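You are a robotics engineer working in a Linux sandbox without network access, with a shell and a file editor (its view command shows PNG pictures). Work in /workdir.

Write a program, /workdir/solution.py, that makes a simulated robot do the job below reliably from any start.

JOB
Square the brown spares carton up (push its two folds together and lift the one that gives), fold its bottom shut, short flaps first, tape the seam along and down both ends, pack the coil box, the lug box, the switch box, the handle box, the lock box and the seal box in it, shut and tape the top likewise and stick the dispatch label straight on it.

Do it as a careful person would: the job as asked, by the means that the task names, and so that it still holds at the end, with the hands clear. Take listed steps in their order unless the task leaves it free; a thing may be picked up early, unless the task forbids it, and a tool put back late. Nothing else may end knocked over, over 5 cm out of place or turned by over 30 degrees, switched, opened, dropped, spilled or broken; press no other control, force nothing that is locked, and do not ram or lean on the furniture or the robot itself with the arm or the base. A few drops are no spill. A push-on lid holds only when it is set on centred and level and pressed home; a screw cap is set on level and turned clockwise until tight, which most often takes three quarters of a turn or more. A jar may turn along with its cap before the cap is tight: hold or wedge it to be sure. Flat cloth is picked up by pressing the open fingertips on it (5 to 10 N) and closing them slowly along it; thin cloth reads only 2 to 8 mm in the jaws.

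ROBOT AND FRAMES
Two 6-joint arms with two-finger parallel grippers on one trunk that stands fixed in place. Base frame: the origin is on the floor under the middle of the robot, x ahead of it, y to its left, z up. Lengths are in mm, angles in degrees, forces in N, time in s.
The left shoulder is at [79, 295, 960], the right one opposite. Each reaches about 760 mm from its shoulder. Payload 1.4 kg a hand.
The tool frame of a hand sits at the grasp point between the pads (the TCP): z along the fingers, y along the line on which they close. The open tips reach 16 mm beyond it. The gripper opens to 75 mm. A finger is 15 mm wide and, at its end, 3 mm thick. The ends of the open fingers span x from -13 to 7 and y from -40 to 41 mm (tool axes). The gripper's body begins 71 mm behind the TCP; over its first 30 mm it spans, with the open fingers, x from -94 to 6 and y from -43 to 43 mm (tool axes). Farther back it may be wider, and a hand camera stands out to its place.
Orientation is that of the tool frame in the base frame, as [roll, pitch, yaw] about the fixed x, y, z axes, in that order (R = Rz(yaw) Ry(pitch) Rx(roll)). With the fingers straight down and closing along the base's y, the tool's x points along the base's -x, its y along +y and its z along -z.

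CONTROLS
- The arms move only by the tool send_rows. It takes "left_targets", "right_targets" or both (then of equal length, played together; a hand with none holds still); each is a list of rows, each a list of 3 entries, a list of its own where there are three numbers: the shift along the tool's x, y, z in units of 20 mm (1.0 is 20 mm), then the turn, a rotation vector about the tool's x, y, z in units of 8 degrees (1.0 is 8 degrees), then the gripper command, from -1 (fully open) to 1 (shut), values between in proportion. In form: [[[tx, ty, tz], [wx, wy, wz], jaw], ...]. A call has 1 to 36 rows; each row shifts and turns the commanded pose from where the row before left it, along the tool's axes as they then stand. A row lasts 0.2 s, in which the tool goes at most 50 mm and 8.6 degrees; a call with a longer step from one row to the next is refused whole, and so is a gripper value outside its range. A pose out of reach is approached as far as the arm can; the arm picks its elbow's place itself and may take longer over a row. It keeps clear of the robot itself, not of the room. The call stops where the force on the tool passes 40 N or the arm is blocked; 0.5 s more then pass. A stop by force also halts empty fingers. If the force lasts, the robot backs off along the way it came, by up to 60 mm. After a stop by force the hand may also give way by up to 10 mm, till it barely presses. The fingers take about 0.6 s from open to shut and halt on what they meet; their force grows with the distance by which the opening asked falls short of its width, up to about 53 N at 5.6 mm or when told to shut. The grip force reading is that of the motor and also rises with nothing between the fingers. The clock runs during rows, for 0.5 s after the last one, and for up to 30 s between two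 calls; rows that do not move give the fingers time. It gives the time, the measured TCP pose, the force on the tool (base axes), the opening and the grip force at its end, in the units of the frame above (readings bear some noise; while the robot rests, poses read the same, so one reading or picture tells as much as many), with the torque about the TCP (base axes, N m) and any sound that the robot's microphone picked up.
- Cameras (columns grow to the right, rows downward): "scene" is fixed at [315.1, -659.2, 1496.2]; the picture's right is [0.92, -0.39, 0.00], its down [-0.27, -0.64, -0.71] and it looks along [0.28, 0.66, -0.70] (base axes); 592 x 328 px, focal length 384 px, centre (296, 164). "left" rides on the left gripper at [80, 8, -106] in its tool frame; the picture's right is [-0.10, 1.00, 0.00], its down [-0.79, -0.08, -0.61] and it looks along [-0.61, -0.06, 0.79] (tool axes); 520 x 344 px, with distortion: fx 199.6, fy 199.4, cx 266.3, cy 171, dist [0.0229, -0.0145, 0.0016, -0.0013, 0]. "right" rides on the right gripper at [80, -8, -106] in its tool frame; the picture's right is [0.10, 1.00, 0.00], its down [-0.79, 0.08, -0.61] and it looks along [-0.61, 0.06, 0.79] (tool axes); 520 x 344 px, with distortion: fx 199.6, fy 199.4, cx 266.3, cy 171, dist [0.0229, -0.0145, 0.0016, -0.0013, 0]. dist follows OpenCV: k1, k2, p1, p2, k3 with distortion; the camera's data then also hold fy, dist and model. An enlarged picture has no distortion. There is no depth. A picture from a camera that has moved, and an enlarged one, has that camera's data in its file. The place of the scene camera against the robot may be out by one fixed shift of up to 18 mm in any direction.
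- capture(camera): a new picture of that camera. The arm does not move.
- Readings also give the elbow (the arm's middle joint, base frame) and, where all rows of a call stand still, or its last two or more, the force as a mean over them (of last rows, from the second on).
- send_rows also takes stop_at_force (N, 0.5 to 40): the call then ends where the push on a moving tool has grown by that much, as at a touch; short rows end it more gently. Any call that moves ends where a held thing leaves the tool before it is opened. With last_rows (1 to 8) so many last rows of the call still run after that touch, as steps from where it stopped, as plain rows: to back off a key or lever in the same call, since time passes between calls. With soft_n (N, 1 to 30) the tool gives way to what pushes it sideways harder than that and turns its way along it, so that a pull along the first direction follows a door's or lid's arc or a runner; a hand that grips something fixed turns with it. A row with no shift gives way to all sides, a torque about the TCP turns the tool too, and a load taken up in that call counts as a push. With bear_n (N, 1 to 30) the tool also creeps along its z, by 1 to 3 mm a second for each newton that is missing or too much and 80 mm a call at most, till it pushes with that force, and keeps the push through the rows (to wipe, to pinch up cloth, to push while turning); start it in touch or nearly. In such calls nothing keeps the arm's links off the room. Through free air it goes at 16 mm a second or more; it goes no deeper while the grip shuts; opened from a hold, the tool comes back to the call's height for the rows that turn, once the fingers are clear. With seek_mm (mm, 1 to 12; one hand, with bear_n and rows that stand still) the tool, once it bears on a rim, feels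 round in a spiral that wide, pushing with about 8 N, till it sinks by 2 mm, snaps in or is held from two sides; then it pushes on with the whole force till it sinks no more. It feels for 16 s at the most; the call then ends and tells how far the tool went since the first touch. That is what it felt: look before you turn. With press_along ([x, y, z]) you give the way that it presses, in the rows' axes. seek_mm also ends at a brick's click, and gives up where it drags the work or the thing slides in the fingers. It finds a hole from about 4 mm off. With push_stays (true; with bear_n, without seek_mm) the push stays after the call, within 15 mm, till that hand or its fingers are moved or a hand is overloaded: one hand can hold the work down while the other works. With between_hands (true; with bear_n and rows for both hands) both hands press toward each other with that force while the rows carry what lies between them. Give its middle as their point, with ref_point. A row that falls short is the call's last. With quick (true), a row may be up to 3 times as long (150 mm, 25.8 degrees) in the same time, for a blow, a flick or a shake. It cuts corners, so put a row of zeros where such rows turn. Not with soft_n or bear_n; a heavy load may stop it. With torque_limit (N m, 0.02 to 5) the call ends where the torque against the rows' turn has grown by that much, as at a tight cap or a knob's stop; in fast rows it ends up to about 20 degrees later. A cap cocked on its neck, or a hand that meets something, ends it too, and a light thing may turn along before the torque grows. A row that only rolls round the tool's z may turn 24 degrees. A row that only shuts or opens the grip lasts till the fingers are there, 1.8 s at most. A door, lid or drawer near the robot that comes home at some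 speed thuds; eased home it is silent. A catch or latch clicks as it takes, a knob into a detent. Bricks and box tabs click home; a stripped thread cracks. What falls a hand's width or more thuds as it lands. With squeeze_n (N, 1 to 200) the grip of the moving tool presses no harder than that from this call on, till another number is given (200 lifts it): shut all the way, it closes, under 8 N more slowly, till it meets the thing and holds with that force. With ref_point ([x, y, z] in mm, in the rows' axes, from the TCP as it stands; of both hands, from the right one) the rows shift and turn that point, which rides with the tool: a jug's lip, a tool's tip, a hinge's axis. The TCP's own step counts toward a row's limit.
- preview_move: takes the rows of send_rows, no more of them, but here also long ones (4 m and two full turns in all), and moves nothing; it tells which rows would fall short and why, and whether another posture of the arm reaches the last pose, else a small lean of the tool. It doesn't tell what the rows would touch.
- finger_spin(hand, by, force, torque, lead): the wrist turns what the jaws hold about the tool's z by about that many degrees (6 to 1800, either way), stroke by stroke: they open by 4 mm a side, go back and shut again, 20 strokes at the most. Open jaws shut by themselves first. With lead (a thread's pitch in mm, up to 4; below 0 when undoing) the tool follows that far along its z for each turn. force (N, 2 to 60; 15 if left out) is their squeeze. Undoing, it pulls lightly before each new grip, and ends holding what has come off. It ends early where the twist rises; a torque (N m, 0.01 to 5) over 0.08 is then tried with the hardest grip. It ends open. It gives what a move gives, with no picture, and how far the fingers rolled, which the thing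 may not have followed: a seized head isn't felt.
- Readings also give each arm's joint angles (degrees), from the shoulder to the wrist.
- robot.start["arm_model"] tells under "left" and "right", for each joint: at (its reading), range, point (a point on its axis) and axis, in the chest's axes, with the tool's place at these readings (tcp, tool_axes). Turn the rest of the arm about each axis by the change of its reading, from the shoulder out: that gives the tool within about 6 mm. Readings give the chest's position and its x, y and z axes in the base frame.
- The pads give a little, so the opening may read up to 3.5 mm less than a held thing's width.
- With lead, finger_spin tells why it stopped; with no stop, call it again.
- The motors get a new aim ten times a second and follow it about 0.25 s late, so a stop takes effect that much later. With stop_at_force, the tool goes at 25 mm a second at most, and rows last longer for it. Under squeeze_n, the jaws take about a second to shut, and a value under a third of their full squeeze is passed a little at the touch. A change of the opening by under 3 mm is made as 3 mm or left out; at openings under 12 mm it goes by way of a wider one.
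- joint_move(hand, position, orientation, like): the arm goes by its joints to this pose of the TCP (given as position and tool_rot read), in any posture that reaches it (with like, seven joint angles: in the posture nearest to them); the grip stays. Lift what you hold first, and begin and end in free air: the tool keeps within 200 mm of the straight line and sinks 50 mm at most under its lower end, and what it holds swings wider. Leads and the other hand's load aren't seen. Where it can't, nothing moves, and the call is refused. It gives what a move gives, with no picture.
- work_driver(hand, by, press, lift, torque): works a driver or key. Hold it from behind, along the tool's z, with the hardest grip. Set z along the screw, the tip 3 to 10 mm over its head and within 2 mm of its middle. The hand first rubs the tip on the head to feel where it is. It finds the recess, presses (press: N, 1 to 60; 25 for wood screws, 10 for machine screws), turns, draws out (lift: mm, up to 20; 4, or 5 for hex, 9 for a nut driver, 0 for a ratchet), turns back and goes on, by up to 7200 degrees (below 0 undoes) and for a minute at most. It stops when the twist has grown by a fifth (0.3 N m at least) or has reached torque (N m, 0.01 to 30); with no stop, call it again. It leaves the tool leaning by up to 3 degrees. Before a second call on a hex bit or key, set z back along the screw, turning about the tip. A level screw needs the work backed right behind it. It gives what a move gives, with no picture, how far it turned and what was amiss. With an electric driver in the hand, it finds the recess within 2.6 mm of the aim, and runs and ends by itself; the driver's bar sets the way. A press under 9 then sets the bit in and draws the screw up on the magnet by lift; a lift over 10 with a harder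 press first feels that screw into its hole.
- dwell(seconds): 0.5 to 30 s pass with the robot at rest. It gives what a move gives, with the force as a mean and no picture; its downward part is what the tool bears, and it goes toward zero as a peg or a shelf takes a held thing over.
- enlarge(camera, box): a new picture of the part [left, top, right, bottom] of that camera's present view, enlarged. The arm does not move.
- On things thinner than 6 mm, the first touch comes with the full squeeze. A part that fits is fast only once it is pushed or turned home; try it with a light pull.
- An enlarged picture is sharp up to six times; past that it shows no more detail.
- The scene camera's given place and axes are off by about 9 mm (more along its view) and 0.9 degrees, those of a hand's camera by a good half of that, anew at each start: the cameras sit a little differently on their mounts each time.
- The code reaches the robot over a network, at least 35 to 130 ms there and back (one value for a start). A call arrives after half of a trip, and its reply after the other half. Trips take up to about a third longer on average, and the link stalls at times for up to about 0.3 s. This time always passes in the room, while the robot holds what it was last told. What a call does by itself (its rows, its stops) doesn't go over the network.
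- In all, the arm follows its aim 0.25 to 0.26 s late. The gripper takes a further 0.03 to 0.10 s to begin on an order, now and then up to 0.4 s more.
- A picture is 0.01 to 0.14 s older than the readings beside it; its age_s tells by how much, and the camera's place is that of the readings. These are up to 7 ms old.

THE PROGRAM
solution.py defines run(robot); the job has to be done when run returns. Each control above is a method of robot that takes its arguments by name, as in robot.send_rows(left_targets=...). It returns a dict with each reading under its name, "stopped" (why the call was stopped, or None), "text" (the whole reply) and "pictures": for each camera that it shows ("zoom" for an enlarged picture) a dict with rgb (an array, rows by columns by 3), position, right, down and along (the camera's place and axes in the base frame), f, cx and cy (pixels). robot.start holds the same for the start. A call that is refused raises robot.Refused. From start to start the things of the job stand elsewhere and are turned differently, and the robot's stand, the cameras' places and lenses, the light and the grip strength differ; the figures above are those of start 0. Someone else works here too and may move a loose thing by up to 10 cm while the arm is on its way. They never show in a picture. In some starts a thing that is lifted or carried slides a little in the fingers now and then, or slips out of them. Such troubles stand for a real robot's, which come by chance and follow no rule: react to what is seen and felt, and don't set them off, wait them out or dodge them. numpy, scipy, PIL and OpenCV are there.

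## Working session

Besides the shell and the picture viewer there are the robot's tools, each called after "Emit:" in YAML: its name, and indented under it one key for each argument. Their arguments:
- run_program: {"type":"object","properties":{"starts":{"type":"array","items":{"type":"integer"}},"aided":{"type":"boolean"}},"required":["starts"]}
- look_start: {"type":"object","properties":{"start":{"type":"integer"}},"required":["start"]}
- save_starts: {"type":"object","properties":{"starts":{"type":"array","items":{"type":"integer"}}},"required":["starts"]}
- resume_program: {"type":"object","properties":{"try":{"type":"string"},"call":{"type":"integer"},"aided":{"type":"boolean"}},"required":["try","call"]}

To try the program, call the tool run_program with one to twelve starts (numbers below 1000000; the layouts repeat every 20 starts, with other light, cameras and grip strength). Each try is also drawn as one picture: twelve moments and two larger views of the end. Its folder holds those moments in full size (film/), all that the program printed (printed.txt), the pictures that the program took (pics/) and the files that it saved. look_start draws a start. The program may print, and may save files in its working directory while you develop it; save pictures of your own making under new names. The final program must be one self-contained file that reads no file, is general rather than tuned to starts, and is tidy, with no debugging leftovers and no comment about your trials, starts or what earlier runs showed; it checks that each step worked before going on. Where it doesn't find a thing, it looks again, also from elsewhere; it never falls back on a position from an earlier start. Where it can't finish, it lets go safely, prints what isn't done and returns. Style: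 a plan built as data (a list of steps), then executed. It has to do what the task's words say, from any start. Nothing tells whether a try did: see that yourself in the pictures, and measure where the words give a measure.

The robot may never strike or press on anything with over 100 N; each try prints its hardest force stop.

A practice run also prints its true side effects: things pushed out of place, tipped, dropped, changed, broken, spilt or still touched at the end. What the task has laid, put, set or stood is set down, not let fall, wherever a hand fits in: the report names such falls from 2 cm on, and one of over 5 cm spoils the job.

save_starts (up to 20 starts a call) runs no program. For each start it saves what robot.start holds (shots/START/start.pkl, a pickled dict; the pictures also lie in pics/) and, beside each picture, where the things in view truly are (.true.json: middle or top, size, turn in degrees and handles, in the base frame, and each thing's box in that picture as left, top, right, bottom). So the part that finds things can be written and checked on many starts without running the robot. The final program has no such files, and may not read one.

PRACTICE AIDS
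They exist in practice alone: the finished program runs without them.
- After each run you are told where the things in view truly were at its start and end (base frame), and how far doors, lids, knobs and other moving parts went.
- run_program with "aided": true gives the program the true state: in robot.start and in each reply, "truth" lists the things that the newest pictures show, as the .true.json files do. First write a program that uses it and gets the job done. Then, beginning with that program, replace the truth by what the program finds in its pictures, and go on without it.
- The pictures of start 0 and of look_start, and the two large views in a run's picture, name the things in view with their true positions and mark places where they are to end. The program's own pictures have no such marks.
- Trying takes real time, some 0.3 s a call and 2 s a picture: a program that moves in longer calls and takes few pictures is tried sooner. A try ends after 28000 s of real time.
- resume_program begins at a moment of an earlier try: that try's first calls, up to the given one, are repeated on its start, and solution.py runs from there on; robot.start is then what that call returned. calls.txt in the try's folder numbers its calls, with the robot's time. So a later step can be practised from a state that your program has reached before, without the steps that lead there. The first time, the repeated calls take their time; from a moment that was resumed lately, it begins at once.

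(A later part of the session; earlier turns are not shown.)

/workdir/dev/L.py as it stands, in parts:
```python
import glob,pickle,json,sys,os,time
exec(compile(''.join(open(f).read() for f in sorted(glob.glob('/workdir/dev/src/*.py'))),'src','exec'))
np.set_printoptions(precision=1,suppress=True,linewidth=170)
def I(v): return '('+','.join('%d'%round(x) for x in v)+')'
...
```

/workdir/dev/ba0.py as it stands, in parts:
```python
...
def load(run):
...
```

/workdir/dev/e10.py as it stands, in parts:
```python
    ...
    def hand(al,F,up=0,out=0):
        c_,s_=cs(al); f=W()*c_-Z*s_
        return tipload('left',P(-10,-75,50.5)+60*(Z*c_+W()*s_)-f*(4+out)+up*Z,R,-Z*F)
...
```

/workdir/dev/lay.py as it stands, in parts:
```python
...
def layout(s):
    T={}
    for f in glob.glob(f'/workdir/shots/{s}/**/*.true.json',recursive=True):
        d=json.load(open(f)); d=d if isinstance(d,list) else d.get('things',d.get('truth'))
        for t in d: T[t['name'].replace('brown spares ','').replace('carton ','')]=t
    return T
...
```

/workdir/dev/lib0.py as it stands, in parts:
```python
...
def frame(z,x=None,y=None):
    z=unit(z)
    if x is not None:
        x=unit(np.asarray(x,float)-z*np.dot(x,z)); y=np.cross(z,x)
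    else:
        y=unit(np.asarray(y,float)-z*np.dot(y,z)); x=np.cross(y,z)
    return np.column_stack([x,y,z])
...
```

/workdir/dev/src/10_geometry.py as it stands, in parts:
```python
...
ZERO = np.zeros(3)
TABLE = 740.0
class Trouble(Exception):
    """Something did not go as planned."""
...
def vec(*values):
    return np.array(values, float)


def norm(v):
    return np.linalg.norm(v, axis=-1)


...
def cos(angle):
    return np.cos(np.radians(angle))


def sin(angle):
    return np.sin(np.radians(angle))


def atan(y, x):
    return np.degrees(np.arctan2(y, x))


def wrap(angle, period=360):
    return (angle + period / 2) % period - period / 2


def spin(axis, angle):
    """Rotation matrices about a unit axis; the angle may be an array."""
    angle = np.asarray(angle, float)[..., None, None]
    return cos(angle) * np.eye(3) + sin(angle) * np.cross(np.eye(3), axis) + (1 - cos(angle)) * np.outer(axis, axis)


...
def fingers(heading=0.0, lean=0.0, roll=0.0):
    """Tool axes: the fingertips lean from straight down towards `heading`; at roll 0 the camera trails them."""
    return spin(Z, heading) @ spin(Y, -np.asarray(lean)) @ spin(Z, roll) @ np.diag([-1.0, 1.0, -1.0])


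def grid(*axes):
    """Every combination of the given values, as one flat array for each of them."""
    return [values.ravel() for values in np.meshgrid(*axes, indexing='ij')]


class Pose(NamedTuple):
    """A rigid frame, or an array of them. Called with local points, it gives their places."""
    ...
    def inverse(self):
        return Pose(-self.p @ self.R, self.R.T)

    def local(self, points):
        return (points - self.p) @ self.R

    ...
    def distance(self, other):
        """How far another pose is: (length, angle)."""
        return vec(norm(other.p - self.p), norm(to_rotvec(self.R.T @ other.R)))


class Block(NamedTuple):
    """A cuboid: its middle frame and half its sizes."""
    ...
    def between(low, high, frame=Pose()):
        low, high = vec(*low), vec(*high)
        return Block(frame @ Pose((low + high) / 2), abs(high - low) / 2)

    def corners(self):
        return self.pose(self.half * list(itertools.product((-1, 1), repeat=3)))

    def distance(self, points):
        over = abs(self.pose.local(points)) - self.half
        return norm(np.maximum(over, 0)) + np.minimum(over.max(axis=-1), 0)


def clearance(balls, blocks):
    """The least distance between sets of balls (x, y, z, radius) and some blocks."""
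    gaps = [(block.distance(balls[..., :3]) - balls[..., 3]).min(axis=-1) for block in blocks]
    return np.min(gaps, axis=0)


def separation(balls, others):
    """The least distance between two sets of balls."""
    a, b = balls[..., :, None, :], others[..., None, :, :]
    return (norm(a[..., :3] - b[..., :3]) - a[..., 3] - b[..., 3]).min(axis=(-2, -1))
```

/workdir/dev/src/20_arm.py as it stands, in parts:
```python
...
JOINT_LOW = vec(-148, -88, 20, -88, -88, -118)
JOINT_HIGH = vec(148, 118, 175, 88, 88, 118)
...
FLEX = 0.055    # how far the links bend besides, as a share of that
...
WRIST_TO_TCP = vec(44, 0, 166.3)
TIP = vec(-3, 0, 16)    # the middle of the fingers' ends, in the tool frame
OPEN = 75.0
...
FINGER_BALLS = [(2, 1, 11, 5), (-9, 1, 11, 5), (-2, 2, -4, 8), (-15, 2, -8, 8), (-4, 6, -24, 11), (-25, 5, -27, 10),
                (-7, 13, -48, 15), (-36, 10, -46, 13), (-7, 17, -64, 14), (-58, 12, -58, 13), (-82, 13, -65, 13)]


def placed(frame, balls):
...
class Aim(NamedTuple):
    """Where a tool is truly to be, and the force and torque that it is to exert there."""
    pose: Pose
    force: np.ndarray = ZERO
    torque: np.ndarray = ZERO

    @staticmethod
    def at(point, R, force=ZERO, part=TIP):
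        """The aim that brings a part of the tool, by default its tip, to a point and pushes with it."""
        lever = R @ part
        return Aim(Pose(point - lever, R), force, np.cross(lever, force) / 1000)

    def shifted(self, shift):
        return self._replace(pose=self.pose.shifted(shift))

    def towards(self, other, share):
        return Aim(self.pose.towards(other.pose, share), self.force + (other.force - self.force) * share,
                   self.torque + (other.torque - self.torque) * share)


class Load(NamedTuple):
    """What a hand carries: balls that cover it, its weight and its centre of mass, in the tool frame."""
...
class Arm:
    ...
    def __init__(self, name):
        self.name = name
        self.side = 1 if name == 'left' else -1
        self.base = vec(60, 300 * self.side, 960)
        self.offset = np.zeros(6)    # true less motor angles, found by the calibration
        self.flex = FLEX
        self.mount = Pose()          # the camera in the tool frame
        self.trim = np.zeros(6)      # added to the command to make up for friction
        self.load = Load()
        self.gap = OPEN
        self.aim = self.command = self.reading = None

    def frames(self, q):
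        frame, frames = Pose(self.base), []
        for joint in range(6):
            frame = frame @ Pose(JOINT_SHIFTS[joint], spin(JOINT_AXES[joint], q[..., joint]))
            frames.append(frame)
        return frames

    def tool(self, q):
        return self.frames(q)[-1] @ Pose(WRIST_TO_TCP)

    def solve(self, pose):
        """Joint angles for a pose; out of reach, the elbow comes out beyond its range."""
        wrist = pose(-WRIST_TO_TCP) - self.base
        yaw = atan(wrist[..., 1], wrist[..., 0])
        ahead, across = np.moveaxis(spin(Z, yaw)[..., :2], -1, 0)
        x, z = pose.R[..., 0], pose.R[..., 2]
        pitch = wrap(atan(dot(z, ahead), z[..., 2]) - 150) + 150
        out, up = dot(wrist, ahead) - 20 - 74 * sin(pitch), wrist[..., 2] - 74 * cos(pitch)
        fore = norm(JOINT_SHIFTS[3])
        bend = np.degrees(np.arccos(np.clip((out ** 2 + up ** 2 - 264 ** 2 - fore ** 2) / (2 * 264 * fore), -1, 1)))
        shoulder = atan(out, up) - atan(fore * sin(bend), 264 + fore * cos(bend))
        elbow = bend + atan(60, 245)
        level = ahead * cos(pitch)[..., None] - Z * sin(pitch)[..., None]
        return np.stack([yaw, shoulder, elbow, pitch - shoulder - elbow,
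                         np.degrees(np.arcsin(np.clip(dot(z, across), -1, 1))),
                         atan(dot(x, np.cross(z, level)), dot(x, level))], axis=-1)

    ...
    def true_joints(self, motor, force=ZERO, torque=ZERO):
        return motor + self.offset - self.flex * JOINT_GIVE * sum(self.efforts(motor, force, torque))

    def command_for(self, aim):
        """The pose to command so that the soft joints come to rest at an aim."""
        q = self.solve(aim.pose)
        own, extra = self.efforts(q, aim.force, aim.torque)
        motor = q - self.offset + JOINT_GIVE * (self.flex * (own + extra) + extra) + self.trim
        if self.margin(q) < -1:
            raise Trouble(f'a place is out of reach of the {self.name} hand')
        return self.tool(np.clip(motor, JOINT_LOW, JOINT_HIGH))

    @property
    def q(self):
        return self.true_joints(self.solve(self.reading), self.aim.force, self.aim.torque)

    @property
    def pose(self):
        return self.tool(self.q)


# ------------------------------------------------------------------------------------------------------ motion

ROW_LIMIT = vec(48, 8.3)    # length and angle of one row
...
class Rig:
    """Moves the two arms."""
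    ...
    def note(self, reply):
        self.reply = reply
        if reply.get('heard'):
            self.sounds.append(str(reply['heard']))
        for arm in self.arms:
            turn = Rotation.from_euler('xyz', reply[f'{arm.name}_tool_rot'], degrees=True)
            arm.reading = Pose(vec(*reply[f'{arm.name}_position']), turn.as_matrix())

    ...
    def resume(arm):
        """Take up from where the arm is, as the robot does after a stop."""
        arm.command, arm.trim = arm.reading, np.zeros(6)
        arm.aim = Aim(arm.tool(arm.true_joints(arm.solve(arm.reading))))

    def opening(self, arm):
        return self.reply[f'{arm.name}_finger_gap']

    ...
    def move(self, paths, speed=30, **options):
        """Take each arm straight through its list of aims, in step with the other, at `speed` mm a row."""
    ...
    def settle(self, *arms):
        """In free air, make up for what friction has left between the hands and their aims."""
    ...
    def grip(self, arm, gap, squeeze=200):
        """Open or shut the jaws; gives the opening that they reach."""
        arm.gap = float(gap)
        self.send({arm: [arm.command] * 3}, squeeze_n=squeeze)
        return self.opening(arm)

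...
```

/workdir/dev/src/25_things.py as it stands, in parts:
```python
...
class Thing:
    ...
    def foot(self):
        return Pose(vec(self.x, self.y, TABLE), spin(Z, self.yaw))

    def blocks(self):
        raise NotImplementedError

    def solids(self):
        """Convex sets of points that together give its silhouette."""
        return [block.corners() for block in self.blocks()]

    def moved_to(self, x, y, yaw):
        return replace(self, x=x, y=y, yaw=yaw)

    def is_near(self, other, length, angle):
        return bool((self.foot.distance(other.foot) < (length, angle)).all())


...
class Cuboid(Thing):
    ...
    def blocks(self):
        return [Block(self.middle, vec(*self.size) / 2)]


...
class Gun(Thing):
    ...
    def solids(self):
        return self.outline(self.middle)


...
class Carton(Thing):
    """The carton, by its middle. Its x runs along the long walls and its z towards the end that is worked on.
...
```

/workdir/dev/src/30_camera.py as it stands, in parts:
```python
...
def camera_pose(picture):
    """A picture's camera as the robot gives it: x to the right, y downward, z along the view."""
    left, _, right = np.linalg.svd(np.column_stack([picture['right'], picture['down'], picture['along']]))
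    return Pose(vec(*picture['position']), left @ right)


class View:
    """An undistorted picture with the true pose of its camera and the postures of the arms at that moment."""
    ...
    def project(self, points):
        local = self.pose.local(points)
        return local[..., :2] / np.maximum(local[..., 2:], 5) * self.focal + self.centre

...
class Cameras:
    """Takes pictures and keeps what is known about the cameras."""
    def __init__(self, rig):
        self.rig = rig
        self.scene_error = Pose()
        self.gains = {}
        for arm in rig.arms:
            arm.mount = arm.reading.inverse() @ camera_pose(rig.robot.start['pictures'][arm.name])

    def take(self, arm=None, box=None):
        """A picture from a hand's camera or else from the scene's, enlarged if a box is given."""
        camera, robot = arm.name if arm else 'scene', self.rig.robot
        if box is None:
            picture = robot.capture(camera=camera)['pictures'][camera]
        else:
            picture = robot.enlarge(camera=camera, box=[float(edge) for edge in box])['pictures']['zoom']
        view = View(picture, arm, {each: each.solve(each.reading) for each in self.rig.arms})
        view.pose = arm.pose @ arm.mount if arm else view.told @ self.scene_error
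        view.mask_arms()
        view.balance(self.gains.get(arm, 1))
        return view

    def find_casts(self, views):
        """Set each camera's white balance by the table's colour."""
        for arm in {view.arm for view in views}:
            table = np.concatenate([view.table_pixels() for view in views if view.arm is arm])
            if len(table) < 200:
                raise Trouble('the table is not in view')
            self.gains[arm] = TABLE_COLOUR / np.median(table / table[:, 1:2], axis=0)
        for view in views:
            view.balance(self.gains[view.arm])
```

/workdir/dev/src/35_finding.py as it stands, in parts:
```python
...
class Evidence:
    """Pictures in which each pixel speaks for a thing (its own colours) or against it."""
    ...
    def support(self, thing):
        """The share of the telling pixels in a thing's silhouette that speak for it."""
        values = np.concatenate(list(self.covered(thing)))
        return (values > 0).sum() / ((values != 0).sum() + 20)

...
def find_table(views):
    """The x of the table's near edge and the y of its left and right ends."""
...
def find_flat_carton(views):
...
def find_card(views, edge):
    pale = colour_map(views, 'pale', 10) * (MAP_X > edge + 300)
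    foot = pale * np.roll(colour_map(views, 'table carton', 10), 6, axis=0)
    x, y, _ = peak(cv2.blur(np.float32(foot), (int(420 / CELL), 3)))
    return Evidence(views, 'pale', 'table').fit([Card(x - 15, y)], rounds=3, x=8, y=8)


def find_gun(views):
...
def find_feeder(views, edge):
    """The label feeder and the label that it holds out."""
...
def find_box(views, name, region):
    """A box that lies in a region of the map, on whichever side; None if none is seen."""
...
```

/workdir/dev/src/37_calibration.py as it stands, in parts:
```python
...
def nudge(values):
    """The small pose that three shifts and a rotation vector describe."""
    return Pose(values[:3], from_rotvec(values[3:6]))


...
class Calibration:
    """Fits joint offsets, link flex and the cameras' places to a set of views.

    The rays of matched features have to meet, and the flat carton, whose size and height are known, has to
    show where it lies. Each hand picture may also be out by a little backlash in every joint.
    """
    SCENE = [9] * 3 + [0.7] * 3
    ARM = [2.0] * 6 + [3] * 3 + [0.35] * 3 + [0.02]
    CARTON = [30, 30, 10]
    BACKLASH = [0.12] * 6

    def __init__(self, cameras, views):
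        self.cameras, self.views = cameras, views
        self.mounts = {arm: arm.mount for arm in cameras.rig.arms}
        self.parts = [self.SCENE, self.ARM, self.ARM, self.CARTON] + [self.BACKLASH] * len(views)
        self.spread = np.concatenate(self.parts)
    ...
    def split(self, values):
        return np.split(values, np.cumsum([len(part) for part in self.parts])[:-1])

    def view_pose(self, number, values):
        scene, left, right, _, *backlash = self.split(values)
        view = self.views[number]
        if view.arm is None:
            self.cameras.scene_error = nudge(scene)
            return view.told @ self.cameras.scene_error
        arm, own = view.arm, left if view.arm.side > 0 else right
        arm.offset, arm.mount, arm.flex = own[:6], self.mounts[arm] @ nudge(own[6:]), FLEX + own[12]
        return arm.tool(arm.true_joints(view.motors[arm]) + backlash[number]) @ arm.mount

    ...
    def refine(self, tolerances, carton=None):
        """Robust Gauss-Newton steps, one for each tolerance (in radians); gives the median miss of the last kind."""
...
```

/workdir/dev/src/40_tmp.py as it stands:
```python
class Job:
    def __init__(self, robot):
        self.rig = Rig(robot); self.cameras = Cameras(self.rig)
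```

```bash
cd /workdir/dev; rm src/40_tmp.py; cat > ed.py <<'E'
import glob
def sub(a,b,n=1):
    hits=[f for f in glob.glob('/workdir/dev/src/*.py') if a in open(f).read()]
    c=sum(open(f).read().count(a) for f in hits)
    assert c==n or (n==0 and c),(c,a)
    for f in hits: s=open(f).read(); open(f,'w').write(s.replace(a,b))
def redef(start,new):
    "replace the def/class that begins with `start` (with its indentation)"
    hits=[f for f in glob.glob('/workdir/dev/src/*.py') if '\n'+start in open(f).read()]; assert len(hits)==1,(hits,start)
    L=open(hits[0]).read().split('\n'); ii=[i for i,l in enumerate(L) if l.startswith(start)]; assert len(ii)==1; i=ii[0]; ind=len(start)-len(start.lstrip()); j=i+1
    while j<len(L) and (not L[j].strip() or len(L[j])-len(L[j].lstrip())>ind): j+=1
    if new:
        while not L[j-1].strip(): j-=1
    open(hits[0],'w').write('\n'.join(L[:i]+(new.strip('\n').split('\n') if new else [])+L[j:]))
E
python3 - <<'E'
from ed import *
sub("""        self.flex = FLEX
""","""        self.flex = FLEX
        self.shift = ZERO            # true less given place of the base
""")
sub("frame, frames = Pose(self.base), []","frame, frames = Pose(self.base + self.shift), []")
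sub("wrist = pose(-WRIST_TO_TCP) - self.base","wrist = pose(-WRIST_TO_TCP) - self.base - self.shift")
sub("return self.tool(np.clip(motor, JOINT_LOW, JOINT_HIGH))","return self.tool(np.clip(motor, JOINT_LOW, JOINT_HIGH)).shifted(-self.shift)")
sub("""    @property
    def q(self):
        return self.true_joints(self.solve(self.reading),""","""    @property
    def motor(self):
        return self.solve(self.reading.shifted(self.shift))

    @property
    def q(self):
        return self.true_joints(self.motor,""")
sub("arm.true_joints(arm.solve(arm.reading))","arm.true_joints(arm.motor)")
sub("{each: each.solve(each.reading) for each in self.rig.arms}","{each: each.motor for each in self.rig.arms}")
sub("ARM = [2.0] * 6 + [3] * 3 + [0.35] * 3 + [0.02]","ARM = [1.0] * 3 + [2.5] * 3 + [4] * 3 + [0.35] * 3 + [7, 5, 3] + [0.02]    # offsets, mount, base and flex")
sub("""        arm.offset, arm.mount, arm.flex = own[:6], self.mounts[arm] @ nudge(own[6:]), FLEX + own[12]
""","""        arm.offset, arm.mount = own[:6], self.mounts[arm] @ nudge(own[6:12])
        arm.shift, arm.flex = own[12:15], FLEX + own[15]
""")
sub("SCENE = [9] * 3 + [0.7] * 3","SCENE = [9, 9, 12] + [0.7] * 3    # how far each unknown is expected to be from zero")
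sub("""        self.gains = {}
""","""        self.gains = {}
        pictures = rig.robot.start['pictures']
        self.lenses = {arm: View(pictures[arm.name if arm else 'scene'], arm, {}) for arm in (None, *rig.arms)}
""")
sub("arm.reading.inverse() @ camera_pose(rig.robot.start['pictures'][arm.name])\n","""arm.reading.inverse() @ self.lenses[arm].told

    def pose(self, arm):
        return arm.pose @ arm.mount if arm else self.lenses[None].told @ self.scene_error
""")
sub("view.pose = arm.pose @ arm.mount if arm else view.told @ self.scene_error","view.pose = self.pose(arm)")
sub("""    def find_casts(""","""    def close_up(self, arm, block):
        \"\"\"A picture enlarged around a block; None if that camera does not face it.\"\"\"
        lens = self.lenses[arm]
        lens.pose, size = self.pose(arm), vec(*lens.shape[::-1])
        if (abs(lens.project(block.pose.p) / size - 0.5) > 0.52).any():
            return None
        pixels = np.clip(lens.project(block.corners()), 0, size)
        half = size / 2 * np.clip((np.ptp(pixels, axis=0) / size).max(), 0.2, 1)
        if half[0] > 0.45 * size[0]:
            return self.take(arm)
        middle = np.clip((pixels.min(axis=0) + pixels.max(axis=0)) / 2, half, size - half)
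        return self.take(arm, (*middle - half, *middle + half))

    def find_casts(""")
E
cat > src/40_job.py <<'E'
# --------------------------------------------------------------------------------------------------- workplace

# Joint angles of the right arm; the left one mirrors them.
REST = vec(20, -20, 100, 70, 0, 0)
SURVEY = np.array([(-25, 10, 90, 80, 0, 0), (-35, 42, 55, 78, 10, 70), (-15, 22, 95, 45, 45, 95),
                   (0, -15, 125, 20, 15, 40), (10, 45, 45, 82, -5, 5), (25, 40, 60, 65, -35, -80),
                   (15, 10, 120, 0, -35, -100), REST])


def mirrored(arm, q):
    return q * vec(-arm.side, 1, 1, 1, -arm.side, -arm.side)


class Way(NamedTuple):
    """One of the ways in which an arm could go through a manoeuvre."""
    arm: Arm
    aims: list
    gap: float = 0.0
    cost: float = 0.0
    note: object = None

    def joints(self):
        return self.arm.solve(Pose(*map(np.array, zip(*(aim.pose for aim in self.aims)))))


class Job:
    """The robot and all that it knows about its workplace."""

    def __init__(self, robot):
        self.rig = Rig(robot)
        self.left, self.right = self.arms = self.rig.arms
        self.cameras = Cameras(self.rig)
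        self.edge, self.left_end, self.right_end = 200.0, 2000.0, -2000.0
        self.things = {}     # what stands on the table, by name
        self.packed = {}     # the boxes in the carton
        self.site = None     # where the carton is worked on
        self.attempt = 0     # how often the present step has failed

    @property
    def carton(self):
        return self.things['carton']

    def update_carton(self, **changes):
        self.things['carton'] = replace(self.carton, **changes)

    @property
    def table(self):
        return Block.between((self.edge - 10, -2000, 0), (2000, 2000, TABLE if self.things else TABLE + 90))

    def obstacles(self, *but):
        wall = Block.between((0, self.right_end - 200, 0), (2000, self.right_end, 2000))
        return [wall] + [block for name, thing in self.things.items() if name not in but for block in thing.blocks()]

    def swing(self, arm, goal, speed=45):
        self.rig.swing(arm, goal, self.obstacles() + [self.table], speed)

    def rest(self, *arms):
        """Take the arms out of the way, to where their cameras overlook the table."""
        for arm in arms or self.arms:
            self.swing(arm, mirrored(arm, REST))

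    def look(self, thing, margin=60, cameras=None):
        """Close-ups of a thing and its surroundings from the scene's camera (None) and the hands'."""
        points, margin = np.concatenate(thing.solids()), vec(margin, margin, 0)
        around = Block.between(points.min(axis=0) - margin, points.max(axis=0) + margin)
        views = [self.cameras.close_up(camera, around) for camera in cameras or (None, *self.arms)]
        if not any(views):
            raise Trouble('no camera faces the work')
        return [view for view in views if view]

    def rate(self, way, touching, scenes):
        """How easy a way is, from 0 (at a joint's limit or grazing something) to 1.

        The fingers may touch the table and the things named in `touching`, but the rest of the arm may not.
        Where these things move, `scenes` gives their blocks for each aim.
        """
        q = way.joints()
        ease = min((way.arm.margin(q).min() - 3) / 10, 1)
        if ease < 0:
            return ease
        balls = way.arm.balls(q, way.gap)
        body = way.arm.balls(q, way.gap, Load())[:, FINGER_ENDS:]
        room = [clearance(balls, self.obstacles(*touching)).min() - 3, clearance(body, [self.table]).min()]
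        if scenes:
            room += [clearance(part, blocks) for part, blocks in zip(body, scenes)]
        else:
            room += [clearance(body, self.things[name].blocks()).min() for name in touching]
        return min(ease, min(room) / 15)

    def choose(self, ways, touching=(), scenes=None):
        """The best of some ways, while the other arm stays where it is."""
        best, best_score = None, -np.inf
        for way in sorted(ways, key=lambda way: way.cost):
            if 1 - way.cost <= best_score:
                break
            ease, other = self.rate(way, touching, scenes), self.rig.other(way.arm)
            if ease > 0:
                ease = min(ease, apart(way.arm.balls(way.joints(), way.gap), other.balls(other.q)))
            if ease > 0 and ease - way.cost > best_score:
                best, best_score = way, ease - way.cost
        return best

    def choose_pair(self, ways, touching=(), scenes=None):
        """The best ways for the left and the right arm to go through together."""
        rated = sorted(((self.rate(way, touching, scenes), way) for way in ways), key=lambda pair: pair[1].cost - pair[0])
        sides = [[(ease, way) for ease, way in rated if way.arm is arm and ease > 0][:30] for arm in self.arms]
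        sides = [[(ease, way, way.arm.balls(way.joints(), way.gap)) for ease, way in side] for side in sides]
        best, best_score = None, -np.inf
        for (ease_a, a, balls_a), (ease_b, b, balls_b) in itertools.product(*sides):
            eases = ease_a, ease_b, apart(balls_a, balls_b)
            score = min(eases) + sum(eases) / 3 - a.cost - b.cost
            if min(eases) > 0 and score > best_score:
                best, best_score = (a, b), score
        return best

    def begin(self, *ways):
        """Go through free air to the ways' first aims."""
        for way in ways:
            if not way.arm.load.balls:
                way.arm.gap = way.gap
            self.swing(way.arm, way.aims[0].pose)
        self.rig.settle(*(way.arm for way in ways))

    def follow(self, ways, first, last=None, speed=12):
        """Go through a part of the ways' aims, given as for a slice."""
        self.rig.move({way.arm: way.aims[first:last] for way in ways}, speed)


def apart(balls, others):
    """How well two arms keep out of each other's way, up to 1."""
    return min((separation(balls, others).min() - 15) / 30, 1)


def needed(found, what):
    if found is None:
        raise Trouble(f'there is no way to {what}')
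    return found


def bearing(arm, point):
    """The heading from an arm's base to a point."""
    return atan(point[1] - arm.base[1], point[0] - arm.base[0])


def survey(job):
    """Look around, calibrate arms and cameras, and find everything."""
    views, job.things = [], {}
    for arm in job.arms:
        arm.gap = 0
        for q in SURVEY + np.random.default_rng(job.attempt).normal(0, 2 * job.attempt, SURVEY.shape):
            job.swing(arm, mirrored(arm, np.clip(q, JOINT_LOW + 5, JOINT_HIGH - 5)))
            views.append(job.cameras.take(arm))
    views.append(job.cameras.take())
    size = np.tile(views[-1].shape[::-1], 2)
    views += [job.cameras.take(box=vec(x, y, x + 0.45, y + 0.45) * size) for x in (0.15, 0.5) for y in (0.1, 0.5)]
    calibration = Calibration(job.cameras, views)
    calibration.refine((0.12, 0.08, 0.05, 0.03, 0.02, 0.012, 0.008, 0.006, 0.005, 0.005))
    job.cameras.find_casts(views)
    if calibration.refine((0.02, 0.012, 0.008, 0.005, 0.005, 0.005), find_flat_carton(views)) > 0.002:
        raise Trouble('the pictures do not agree with each other')
    job.edge, job.left_end, job.right_end = find_table(views)
    feeder, label = find_feeder(views, job.edge)
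    job.things = {'carton': find_flat_carton(views), 'card': find_card(views, job.edge), 'gun': find_gun(views),
                  'feeder': feeder, 'label': label}
    job.gun_place = job.things['gun']
    note_boxes(job, views)
    job.site = choose_site(job)


def all_found(job):
    return all(name in job.things for name in BOXES)


E
cat > src/50_boxes.py <<'E'
# ------------------------------------------------------------------------------------------------------- boxes

BOX_SQUEEZE = 12


def note_boxes(job, views, names=BOXES):
    """Bring the places of the boxes on the table up to date."""
    cells = np.stack([MAP_X, MAP_Y, np.full_like(MAP_X, TABLE + 20), np.zeros_like(MAP_X)], axis=-1)[:, :, None]
    fixtures = [block for name in ('gun', 'feeder', 'card') if name in job.things for block in job.things[name].blocks()]
    region = (clearance(cells, fixtures) > 15) & (MAP_X > job.edge) & (MAP_X < job.things['card'].x)
    region &= (MAP_Y < job.left_end) & (MAP_Y > job.gun_place.y + 150)
    for name in names:
        box = None if name in job.packed else find_box(views, name, region)
        job.things.pop(name, None)
        if box:
            job.things[name] = box


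def grasps(arm, box, leans=(0, 10, 20, 30, 40, 50, 60), tilts=(0, -8, 8, -16, 16)):
    """Ways to come down on a box, each with the width that the jaws will meet as its note."""
    for quarter, lean, tilt, play in itertools.product(range(4), leans, tilts, (22, 13)):
        width, heading = box.size[1 - quarter % 2], box.yaw + 90 * quarter
        if width + play <= OPEN:
            R = fingers(heading, lean) @ spin(X, tilt)
            grasp = Aim.at(box.foot((box.raised + max(box.size[2] - 16, 15)) * Z), R, part=TIP - 9 * Z)
            cost = lean / 200 + abs(tilt) / 25 + 0.3 * (play < 20) + 0.2 * (width > min(box.size[:2]))
            yield Way(arm, [grasp.shifted(50 * Z - 20 * R[:, 2]), grasp], width + play, cost, width)


def choose_site(job):
    return vec(job.edge + 105, -160)


E
python3 - <<'E'
from ed import *
sub("""(-82, 13, -65, 13)]
""","""(-82, 13, -65, 13)]
FINGER_ENDS = 12    # so many of an arm's balls, from the first, cover the ends of its fingers
""")
E
cat > /tmp/a.py <<'E'
import sys; sys.path.insert(0,'/workdir/dev')
from lay import *
def mkjob(s):
    r=lambda:0; r.start=pickle.load(open(f'/workdir/shots/{s}/start.pkl','rb')); j=Job(r)
    for a in j.arms: a.reading=a.tool(mirrored(a,REST)); j.rig.resume(a)
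    return j
for s in range(20):
    T=layout(s); j=mkjob(s)
    for n in BOXES: t=T[n+' box']; j.things[n]=Cuboid(*t['centre'][:2],t['yaw'],BOXES[n][1])
    t=T['dispatch label']; j.things['label']=l=Cuboid(*t['centre'][:2],t['yaw'],tuple(LABEL_SIZE),75); j.things['feeder']=Cuboid(*l.foot(26*Y)[:2],l.yaw,tuple(FEEDER_SIZE))
    o=[]
    for n in sorted(BOXES,key=lambda n:j.things[n].x):
        w=j.choose([w for a in j.arms for w in grasps(a,j.things[n])],[n]); b=j.things.pop(n)
        o.append(f'{w.arm.name[0]}{w.cost:.2f}' if w else f'NONE {n}{I((b.x,b.y,b.yaw))}')
    print(s,*o)
E
sed -n '3,6p' /tmp/a.py > /tmp/mk; sed -i "/^if __name__/{
e cat /tmp/mk
}" lay.py; time python3 /tmp/a.py
```

```text
0 l0.00 l0.00 l0.15 l0.00 l0.15 l0.15
1 l0.00 l0.00 r0.00 r0.15 l0.10 l0.05
2 l0.00 l0.00 l0.00 l0.10 l0.10 l0.25
3 l0.00 l0.00 l0.00 l0.84 l0.32 l1.02
4 l0.05 l0.00 l0.00 l0.00 l0.20 l0.00
5 l0.00 l0.20 r0.00 r0.15 l0.00 l0.65
6 l0.10 l0.00 r0.10 l0.10 l0.00 r0.15
7 l0.00 l0.00 l0.00 l0.00 l0.00 l0.00
8 l0.00 l0.00 l0.00 l0.00 l0.20 r0.70
9 r0.00 l0.00 l0.05 l0.00 l0.70 l0.69
10 l0.00 l0.00 l0.00 l0.00 l0.00 l0.00
11 l0.00 r0.00 l0.00 l0.05 l0.20 l0.05
12 l0.00 l0.00 l0.00 l0.00 l0.00 l0.05
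13 l0.00 l0.00 l0.00 l0.00 l0.05 l0.00
14 l0.00 l0.00 l0.05 r0.00 l0.00 r0.10
15 l0.00 l0.00 l0.00 l0.00 l0.05 r0.45
16 l0.00 l0.00 l0.00 r0.52 l0.60 l0.89
17 l0.00 l0.00 l0.00 l0.00 l0.00 l0.52
18 l0.00 l0.10 l0.05 l0.10 l0.84 l0.20
19 l0.00 l0.00 l0.00 l0.05 l0.20 l0.42
real	0m9.037s
user	0m9.230s
sys	0m0.072s
```

```bash
cd /workdir/dev; python3 - <<'E'
from ed import *
sub("""    def shifted(self, shift):
        return self._replace(""","""    @staticmethod
    def against(point, R, direction, force=0.0):
        \"\"\"The aim that touches a point with the edge of the tip that leads in a direction, and pushes that way.\"\"\"
        return Aim.at(point, R, force * direction, TIP + vec(9, 3, 0) * np.clip(direction @ R / 0.15, -1, 1))

    def relaxed(self):
        return Aim(self.pose)

    def shifted(self, shift):
        return self._replace(""")
redef("def choose_site(","")
sub("""    def moved_to(self""","""    def room(self, blocks):
        \"\"\"How far its corners and its middle are from some blocks.\"\"\"
        points = np.concatenate(self.solids() + [[self.foot.p]])
        return min(block.distance(points).min() for block in blocks)

    def moved_to(self""")
sub("""        self.site = None     # where the carton is worked on
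""","""        self.site = None     # x and y of the place where the carton is worked on
        self.gun_place = None
""")
sub("job.site = choose_site(job)","job.site = job.edge + 105, -160.0")
E
cat >> src/50_boxes.py <<'E'
def locate_box(job, name):
    """Look for a box on the table: where it was, then everywhere, then from other sides."""
    if name in job.things:
        note_boxes(job, job.look(job.things[name], 130), [name])
    for q in (REST, *SURVEY[[0, 4, 6]]):
        if name in job.things:
            return job.things[name]
        job.rest(job.right)
        job.swing(job.left, mirrored(job.left, q))
        note_boxes(job, [job.cameras.take(camera) for camera in (None, *job.arms)], [name])
    raise Trouble(f'the {name} box is not in view')


def pick_box(job, name, ways_to):
    """Take a box up in the best of the ways that `ways_to` gives; gives the way and the box's foot in the tool frame."""
    for _ in range(4):
        planned = job.things[name]
        way = needed(job.choose(ways_to(planned), [name]), f'take the {name} box')
        job.begin(way)
        box = locate_box(job, name)
        box = replace(box, yaw=planned.yaw + wrap(box.yaw - planned.yaw, 180))
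        if box.size == planned.size and box.is_near(planned, 12, 10) and way.arm.is_at(way.aims[0]):
            break
    else:
        raise Trouble(f'the {name} box does not stay in place')
    arm, (above, grasp) = way.arm, (Aim(box.foot @ planned.foot.inverse() @ aim.pose) for aim in way.aims)
    job.rig.move({arm: [above, above.towards(grasp, 0.6)]})
    job.rig.settle(arm)
    job.rig.move({arm: [grasp]}, 12)
    if abs(job.rig.grip(arm, 0, BOX_SQUEEZE) - way.note) > 5:
        job.rig.grip(arm, way.gap)
        raise Trouble(f'the jaws missed the {name} box')
    tool = arm.pose
    level = Pose(grasp.pose.p, tool.R @ spin(X, atan(tool.R[2, 1], -tool.R[2, 2])))
    held = level.inverse() @ box.foot
    corners = held(np.stack(grid((-0.27, 0.27), (-0.3, 0.3), [0.5]), axis=-1) * box.size)
    arm.load = Load(tuple((*corner, box.size[2] / 2 + 2) for corner in corners))
    del job.things[name]
    job.rig.move({arm: [above]}, 20)
    return way, box, held


def put_box(job, way):
    """Set the held box down at the last aim of a way, let go and draw back along it."""
    arm, down = way.arm, way.aims[-1]
    job.begin(way)
    job.rig.move({arm: way.aims[1:-1] + [down.shifted(12 * Z)]}, 18)
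    job.rig.settle(arm)
    job.rig.move({arm: [down._replace(force=-1.0 * Z)]}, 8)
    if job.rig.opening(arm) < 15:
        raise Trouble('the box has slipped out of the jaws')
    job.rig.grip(arm, way.gap)
    arm.load = Load()
    job.rig.move({arm: way.aims[-2::-1]}, 20)


def free_spots(job, box, towards, keep_out=()):
    """Places for a box with room for the fingers around it, those near a point first."""
    x, y = grid(np.arange(job.edge + 50, job.edge + 330, 20), np.arange(-120, job.left_end - 50, 20))
    balls = np.stack([x, y, np.full_like(x, TABLE + 15), np.full_like(x, norm(vec(*box.size[:2])) / 2)], axis=-1)[:, None]
    free = clearance(balls, job.obstacles()) > 22
    if keep_out:
        free &= clearance(balls, keep_out) > 5
    return sorted(zip(x[free], y[free]), key=lambda spot: norm(vec(*spot) - towards))


def move_box(job, name, towards, keep_out=(), ways_on=None):
    """Move a box to a free spot near a point, from where it can be taken on in one of the ways `ways_on` gives."""
    taken, box, held = pick_box(job, name, lambda box: [way for arm in job.arms for way in grasps(arm, box)])

    def way_to(spot):
        down = Aim(spot.foot @ held.inverse())
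        return taken._replace(aims=[down.shifted(55 * Z), down], cost=0)

    for x, y in free_spots(job, box, towards, keep_out):
        spots = [box.moved_to(x, y, box.yaw + turn) for turn in range(-180, 180, 15)]
        spots = [spot for spot in spots if taken.arm.margin(way_to(spot).joints()).min() > 5]
        if ways_on:
            spots = [spot for spot in spots if any(job.rate(way) > 0.5 for way in ways_on(spot))]
        way = job.choose([way_to(spot)._replace(note=spot) for spot in spots])
        if way:
            put_box(job, way)
            job.things[name] = way.note
            job.rest(way.arm)
            return
    put_box(job, way_to(box))
    job.things[name] = box
    raise Trouble(f'there is no free place for the {name} box')


def boxes_in_the_way(job):
    return sorted((name for name in BOXES if job.things[name].room(work_zone(job)) < 0), key=lambda name: job.things[name].x)


def work_zone(job):
    """The room that the carton and the left hand need."""
    x, y = job.site
    flat, goal = job.carton.foot, flat_place(job).foot
    sweep = [Block(flat.towards(goal, share), vec(190, 132, 100)) for share in (0.25, 0.5, 0.75, 1)]
    return sweep + [Block.between((0, y - 300, TABLE), (x + 150, y + 170, TABLE + 99)),
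                    Block.between((0, y, TABLE), (x + 115, y + 255, TABLE + 99))]


def make_room(job):
    for name in boxes_in_the_way(job):
        move_box(job, name, vec(job.edge + 60, 200), work_zone(job))


def room_made(job):
    job.rest()
    note_boxes(job, [job.cameras.take(camera) for camera in (None, *job.arms)])
    for name in BOXES.keys() - job.things.keys():
        locate_box(job, name)
    return not boxes_in_the_way(job)


E
cat > src/60_carton.py <<'E'
# ------------------------------------------------------------------------------------------ erecting the carton

ACROSS, ASLANT = -90.0, -35.0    # the carton's yaw for most of the work, and for taping


def see_carton(job, variants=({},), **steps):
    """Look at the carton from rest and fit its place and the named angles; `variants` are other first guesses."""
    job.rest()
    evidence = Evidence(job.look(job.carton, 70), 'carton', 'table pale dark')
    carton = evidence.fit([replace(job.carton, **variant) for variant in variants], x=12, y=12, yaw=4, **steps)
    if evidence.support(carton) < 0.8:
        raise Trouble('the carton is not where it should be')
    job.things['carton'] = carton
    return carton


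def flat_place(job):
    """Where the flat carton has to lie in order to stand up at the work site."""
    return Carton(job.site[0] + 20, job.site[1] - WIDTH / 2, ACROSS)


def slide_ways(start, goal):
    """Ways to draw the flat carton over the table with a fingertip of each hand."""
    feet = [start.foot.towards(goal.foot, share) for share in np.linspace(0, 1, 4)]

    def ways(arm):
        for along, near, lean in itertools.product((60, 100, 140), (-20, -95), (10, 25, 40, 55)):
            spot = vec(-arm.side * along - 25, near, 2 * BOARD)
            R = start.foot.R.T @ fingers(bearing(arm, start.foot(spot)), lean)
            drag = (goal.foot(spot) - start.foot(spot)) / (norm(goal.foot(spot) - start.foot(spot)) + 5)
            touch, end = (Aim.against(foot(spot), foot.R @ R, -Z, 7) for foot in (feet[0], feet[-1]))
            part = touch.pose.local(start.foot(spot))
            stroke = [Aim.at(foot(spot), foot.R @ R, 3.5 * drag - 7 * Z, part) for foot in feet]
            aims = [touch.relaxed().shifted(50 * Z), touch.relaxed(), touch, *stroke, end, end.relaxed(),
                    end.relaxed().shifted(50 * Z)]
            yield Way(arm, aims, cost=lean / 150 - along / 400)
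    return ways


def slide_flat(job):
    ways = slide_ways(see_carton(job), flat_place(job))
    pair = needed(job.choose_pair([*ways(job.left), *ways(job.right)], ['carton']), 'slide the carton')
    job.begin(*pair)
    job.follow(pair, 1, speed=14)
    job.things['carton'] = flat_place(job)


def flat_in_place(job):
    return see_carton(job).is_near(flat_place(job), 25, 7)


# The right wall's angle, and the push between the hands at that angle, as the carton opens.
OPENING = ((8, 12), (8, 30), (14, 22), (20, 12), (40, 6), (55, 4), (70, 3))


def square_ways(job, lean):
    """Ways to hold the left fold while the right one is pushed towards it and lifted."""
    foot, end = job.carton.foot, (LENGTH + WIDTH) / 2
    for arm, toe, less in itertools.product(job.arms, (0, 12, 25), (0, 3)):
        inward = arm.side * foot.R[:, 0]
        R = fingers(job.carton.yaw + 90 - arm.side * (90 - toe), lean, 90 * arm.side) @ spin(X, arm.side * less)
        fold = foot((-arm.side * (end + 2), 0, 2))
        aims = [Aim.at(fold - 25 * inward + 40 * Z, R), Aim.at(fold - 20 * inward, R), Aim.at(fold - 20 * inward, R, -2 * Z),
                Aim.at(fold, R, 7 * inward - 2 * Z), Aim.at(fold, R, 12 * inward - (3 + 2 * arm.side) * Z)]
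        for angle, push in OPENING:
            if arm is job.left:
                aims.append(Aim.at(fold - max(angle - 45, 0) / 3 * inward, R, push * inward - min(push / 2, 6) * Z))
            else:
                lifted = fold + WIDTH * ((1 - cos(angle)) * inward + sin(angle) * Z)
                aims.append(Aim.at(lifted, R, push * inward))
        yield Way(arm, aims, cost=less / 10)


def square_up(job):
    pair = needed(job.choose_pair(square_ways(job, 45), ['carton']), 'reach both folds')
    job.begin(*pair)
    job.follow(pair, 1, speed=8)


def carry_ways(job, poses, squeeze):
    """Ways to squeeze the carton by its end walls and take its middle through some poses.

    The open left hand turns with the carton; the shut right one is the pivot that it turns on.
    """
    def way(arm, turns, gap, cost):
        aims = [Aim.against(pose(-arm.side * (LENGTH / 2 + BOARD) * X), R, arm.side * pose.R[:, 0], squeeze)
                for pose, R in zip(poses, turns)]
        first, last = aims[0].relaxed(), aims[-1].relaxed()
        before, after = (-arm.side * pose.R[:, 0] for pose in (poses[0], poses[-1]))
        return Way(arm, [first.shifted(35 * before), first, *aims, last, last.shifted(35 * after)], gap, cost)

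    for phase, cone in itertools.product(range(0, 360, 15), (0, -12, 12, -24, 24, -35, 35)):
        own = spin(X, phase) @ spin(Y, 90 + cone)
        yield way(job.left, [pose.R @ own for pose in poses], 60, abs(cone) / 200)
    yaws = np.array([atan(pose.R[1, 0], pose.R[0, 0]) for pose in poses])
    for toe, lean, roll, follow in itertools.product(range(0, 126, 25), (15, 30, 45, 60), (0, -45, -90, -135), (0.3, 1)):
        headings = ACROSS + follow * (yaws - ACROSS) + 180 - toe
        yield way(job.right, fingers(headings, lean, roll), 0, toe / 400 - lean / 200)


def carry(job, end, lift):
    """Lift the carton between the hands and set it down with its middle at the pose `end`."""
    start = job.carton.middle
    height = max(start.p[2], end.p[2]) + lift
    aloft = [start.towards(end, share) for share in np.linspace(0, 1, 5)]
    poses = [start] + [pose.shifted((height - pose.p[2]) * Z) for pose in aloft] + [end]
    scenes = [job.carton.blocks(pose) for pose in [start] * 2 + poses + [end] * 2]
    return job.choose_pair(carry_ways(job, poses, 8), ['carton'], scenes), scenes


def fold_ways(job, flaps, angles, reach, torque):
    """Ways to push two opposite flaps over with a fingertip each, `reach` from their creases."""
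    for (arm, name), toe, lean, roll, straighten in itertools.product(
            zip(job.arms, flaps), range(-75, 76, 25), (25, 38, 50, 62), (0, -45, 45, -90, 90), (0, 18)):
        upright = job.carton.flap(name, 0).R
        aims = []
        for angle in angles:
            flap = job.carton.flap(name, angle)
            R = fingers(atan(upright[1, 1], upright[0, 1]) + toe, lean - straighten * angle / angles[-1], roll)
            force = torque * 1000 / reach * min((angle - angles[0]) / 50, 1)
            aims.append(Aim.against(flap((0, -BOARD / 2, reach)), R, flap.R[:, 1], force))
        clear = aims[0].shifted(-25 * job.carton.flap(name, angles[0]).R[:, 1])
        yield Way(arm, [clear] + aims, cost=abs(toe) / 300 + abs(lean - 50) / 200)


E
python3 - <<'E'
from ed import *
sub("def rate(self, way, touching, scenes):","def rate(self, way, touching=(), scenes=None):")
sub("""        return self.tool(self.q)
""","""        return self.tool(self.q)

    def is_at(self, aim):
        return (self.aim.pose.distance(aim.pose) < 1).all()
""")
E
cat > /tmp/a.py <<'E'
import sys; sys.path.insert(0,'/workdir/dev')
from lay import *
j=mkjob(0)
def rep(pair,sc=None):
    if not pair: return 'NONE'
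    a,b=pair; return '/'.join('%d,%.1f'%(w.arm.margin(w.joints()).min(),j.rate(w,['carton'],sc)) for w in pair)+' s%d'%separation(a.arm.balls(a.joints(),a.gap),b.arm.balls(b.joints(),b.gap)).min()
for edge in (240,370):
  for y in (-120,-160,-200):
    j.edge=edge; j.site=x,y=edge+105,y; o=[]; t0=time.time()
    j.things={'carton':flat_place(j)}; o+=['sq',rep(j.choose_pair(square_ways(j,45),['carton']))]
    lying=Carton(x+20,y,-90,90); up=Carton(x,y,-90,90,False); di=replace(up,yaw=-35,left=88,right=88); shut=replace(di,front=90,back=90)
    j.things={'carton':lying}; o+=['up',rep(*carry(j,up.middle,32))]
    j.things={'carton':up}; A=(0,30,60,90,120,148); sc=[replace(up,left=a,right=a).blocks() for a in (0,)+A]; o+=['short',rep(j.choose_pair(fold_ways(j,('left','right'),A,55,.2),['carton'],sc),sc)]
    j.things={'carton':replace(di,yaw=-90)}; o+=['yaw',rep(*carry(j,di.middle,10))]
    j.things={'carton':replace(di,yaw=-90,lower=90)}; o+=['yaw2',rep(*carry(j,replace(di,lower=90).middle,10))]
    j.things={'carton':di}; A=(0,30,60,90); sc=[replace(di,front=a,back=a).blocks() for a in (0,)+A]; o+=['long',rep(j.choose_pair(fold_ways(j,('back','front'),A,48,.4),['carton'],sc),sc)]
    j.things={'carton':shut}; o+=['down',rep(*carry(j,lying.middle@Pose(R=spin(X,180)),32))]
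    print(edge,y,*o,round(time.time()-t0))
E
python3 /tmp/a.py
```

```text
240 -120 sq 47,1.0/13,1.0 s311 up 19,0.9/15,1.0 s230 short 46,0.1/3,0.0 s50 yaw 18,1.0/28,1.0 s206 yaw2 23,1.0/28,1.0 s211 long 35,1.0/29,1.0 s48 down 14,1.0/28,1.0 s165 6
240 -160 sq 49,1.0/16,1.0 s310 up 11,0.9/28,1.0 s229 short 49,0.1/21,0.0 s47 yaw 25,1.0/24,1.0 s174 yaw2 31,1.0/28,1.0 s178 long 36,1.0/31,1.0 s48 down 15,1.0/24,1.0 s133 6
240 -200 sq 52,1.0/20,1.0 s309 up 14,1.0/26,1.0 s229 short 49,0.1/12,0.0 s47 yaw 16,1.0/12,0.9 s153 yaw2 39,1.0/22,1.0 s146 long 28,1.0/27,1.0 s48 down 14,1.0/14,1.0 s130 5
370 -120 sq 45,1.0/28,1.0 s309 up 18,1.0/29,1.0 s229 short 27,0.1/35,0.0 s47 yaw 13,1.0/25,0.7 s196 yaw2 36,1.0/23,0.7 s192 long 18,1.0/44,1.0 s49 down NONE 4
370 -160 sq 39,1.0/16,1.0 s309 up 13,1.0/28,1.0 s228 short 5,0.1/26,0.0 s47 yaw 18,1.0/14,0.7 s193 yaw2 39,1.0/19,0.7 s192 long 19,1.0/41,1.0 s45 down NONE 4
370 -200 sq NONE up 16,1.0/28,1.0 s228 short 14,0.0/18,0.0 s42 yaw NONE yaw2 NONE long 40,1.0/39,1.0 s47 down NONE 4
```

```bash
cd /workdir/dev; python3 - <<'E'
from ed import *
sub("""            R = fingers(atan(upright[1, 1], upright[0, 1]) + toe, lean - straighten * angle / angles[-1], roll)
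""","""            R = spin(upright[:, 0], -straighten * angle / angles[-1]) @ start
""")
sub("""        aims = []
        for angle in angles:""","""        start, aims = fingers(atan(upright[1, 1], upright[0, 1]) + toe, lean, roll), []
        for angle in angles:""")
sub("(0, -45, 45, -90, 90), (0, 18)","(0, -45, 45, -90, 90), (0, 28)")
E
cat > /tmp/a.py <<'E'
import sys; sys.path.insert(0,'/workdir/dev')
from lay import *
j=mkjob(0)
def top(ways,sc):
    ways=list(ways); o=[]
    for a in j.arms:
        w=max([w for w in ways if w.arm is a],key=lambda w:j.rate(w,['carton'],sc)); q=w.joints(); b=a.balls(q,w.gap)[:,12:]
        o+=[a.name[0],I(a.margin(q)),I([clearance(x,s) for x,s in zip(b,sc)])]
    return ' '.join(o)
j.choose_pair=lambda ways,t,sc:top(ways,sc)
for edge,y in ((370,-140),):
    j.edge=edge; j.site=x,y=edge+105,y
    lying=Carton(x+20,y,-90,90); up=Carton(x,y,-90,90,False); di=replace(up,yaw=-35,left=88,right=88); shut=replace(di,front=90,back=90)
    j.things={'carton':up}; A=(0,30,60,90,120,144); sc=[replace(up,left=a,right=a).blocks() for a in (0,)+A]; print(top(fold_ways(j,('left','right'),A,55,.2),sc))
    j.things={'carton':shut}; print(carry(j,lying.middle@Pose(R=spin(X,180)),32)[0])
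    j.things={'carton':replace(shut,yaw=-90)}; print(carry(j,lying.middle@Pose(R=spin(X,180)),32)[0])
    j.things={'carton':lying}; print(carry(j,up.middle,32)[0])
E
python3 /tmp/a.py
```

```text
l (58,60,52,41,34,32,32) (52,30,41,32,13,5,4) r (16,18,20,24,26,30,33) (39,28,34,38,27,15,14)
l (31,34,34,35,50,59,44,20,20,20,19) (69,34,34,34,34,34,34,34,34,34,69) r (12,28,28,23,28,29,29,30,30,30,29) (35,0,0,0,-3,-3,8,20,20,20,55)
l (25,26,26,32,42,35,27,20,20,20,19) (69,34,34,34,34,34,34,34,34,34,69) r (40,44,44,38,37,37,36,35,50,50,46) (58,23,23,23,23,23,23,23,23,23,45)
l (37,37,37,44,37,30,23,15,15,15,15) (68,33,33,33,33,33,33,33,33,33,68) r (44,45,45,44,44,45,45,45,45,45,44) (53,18,18,18,18,18,18,18,18,18,53)
```

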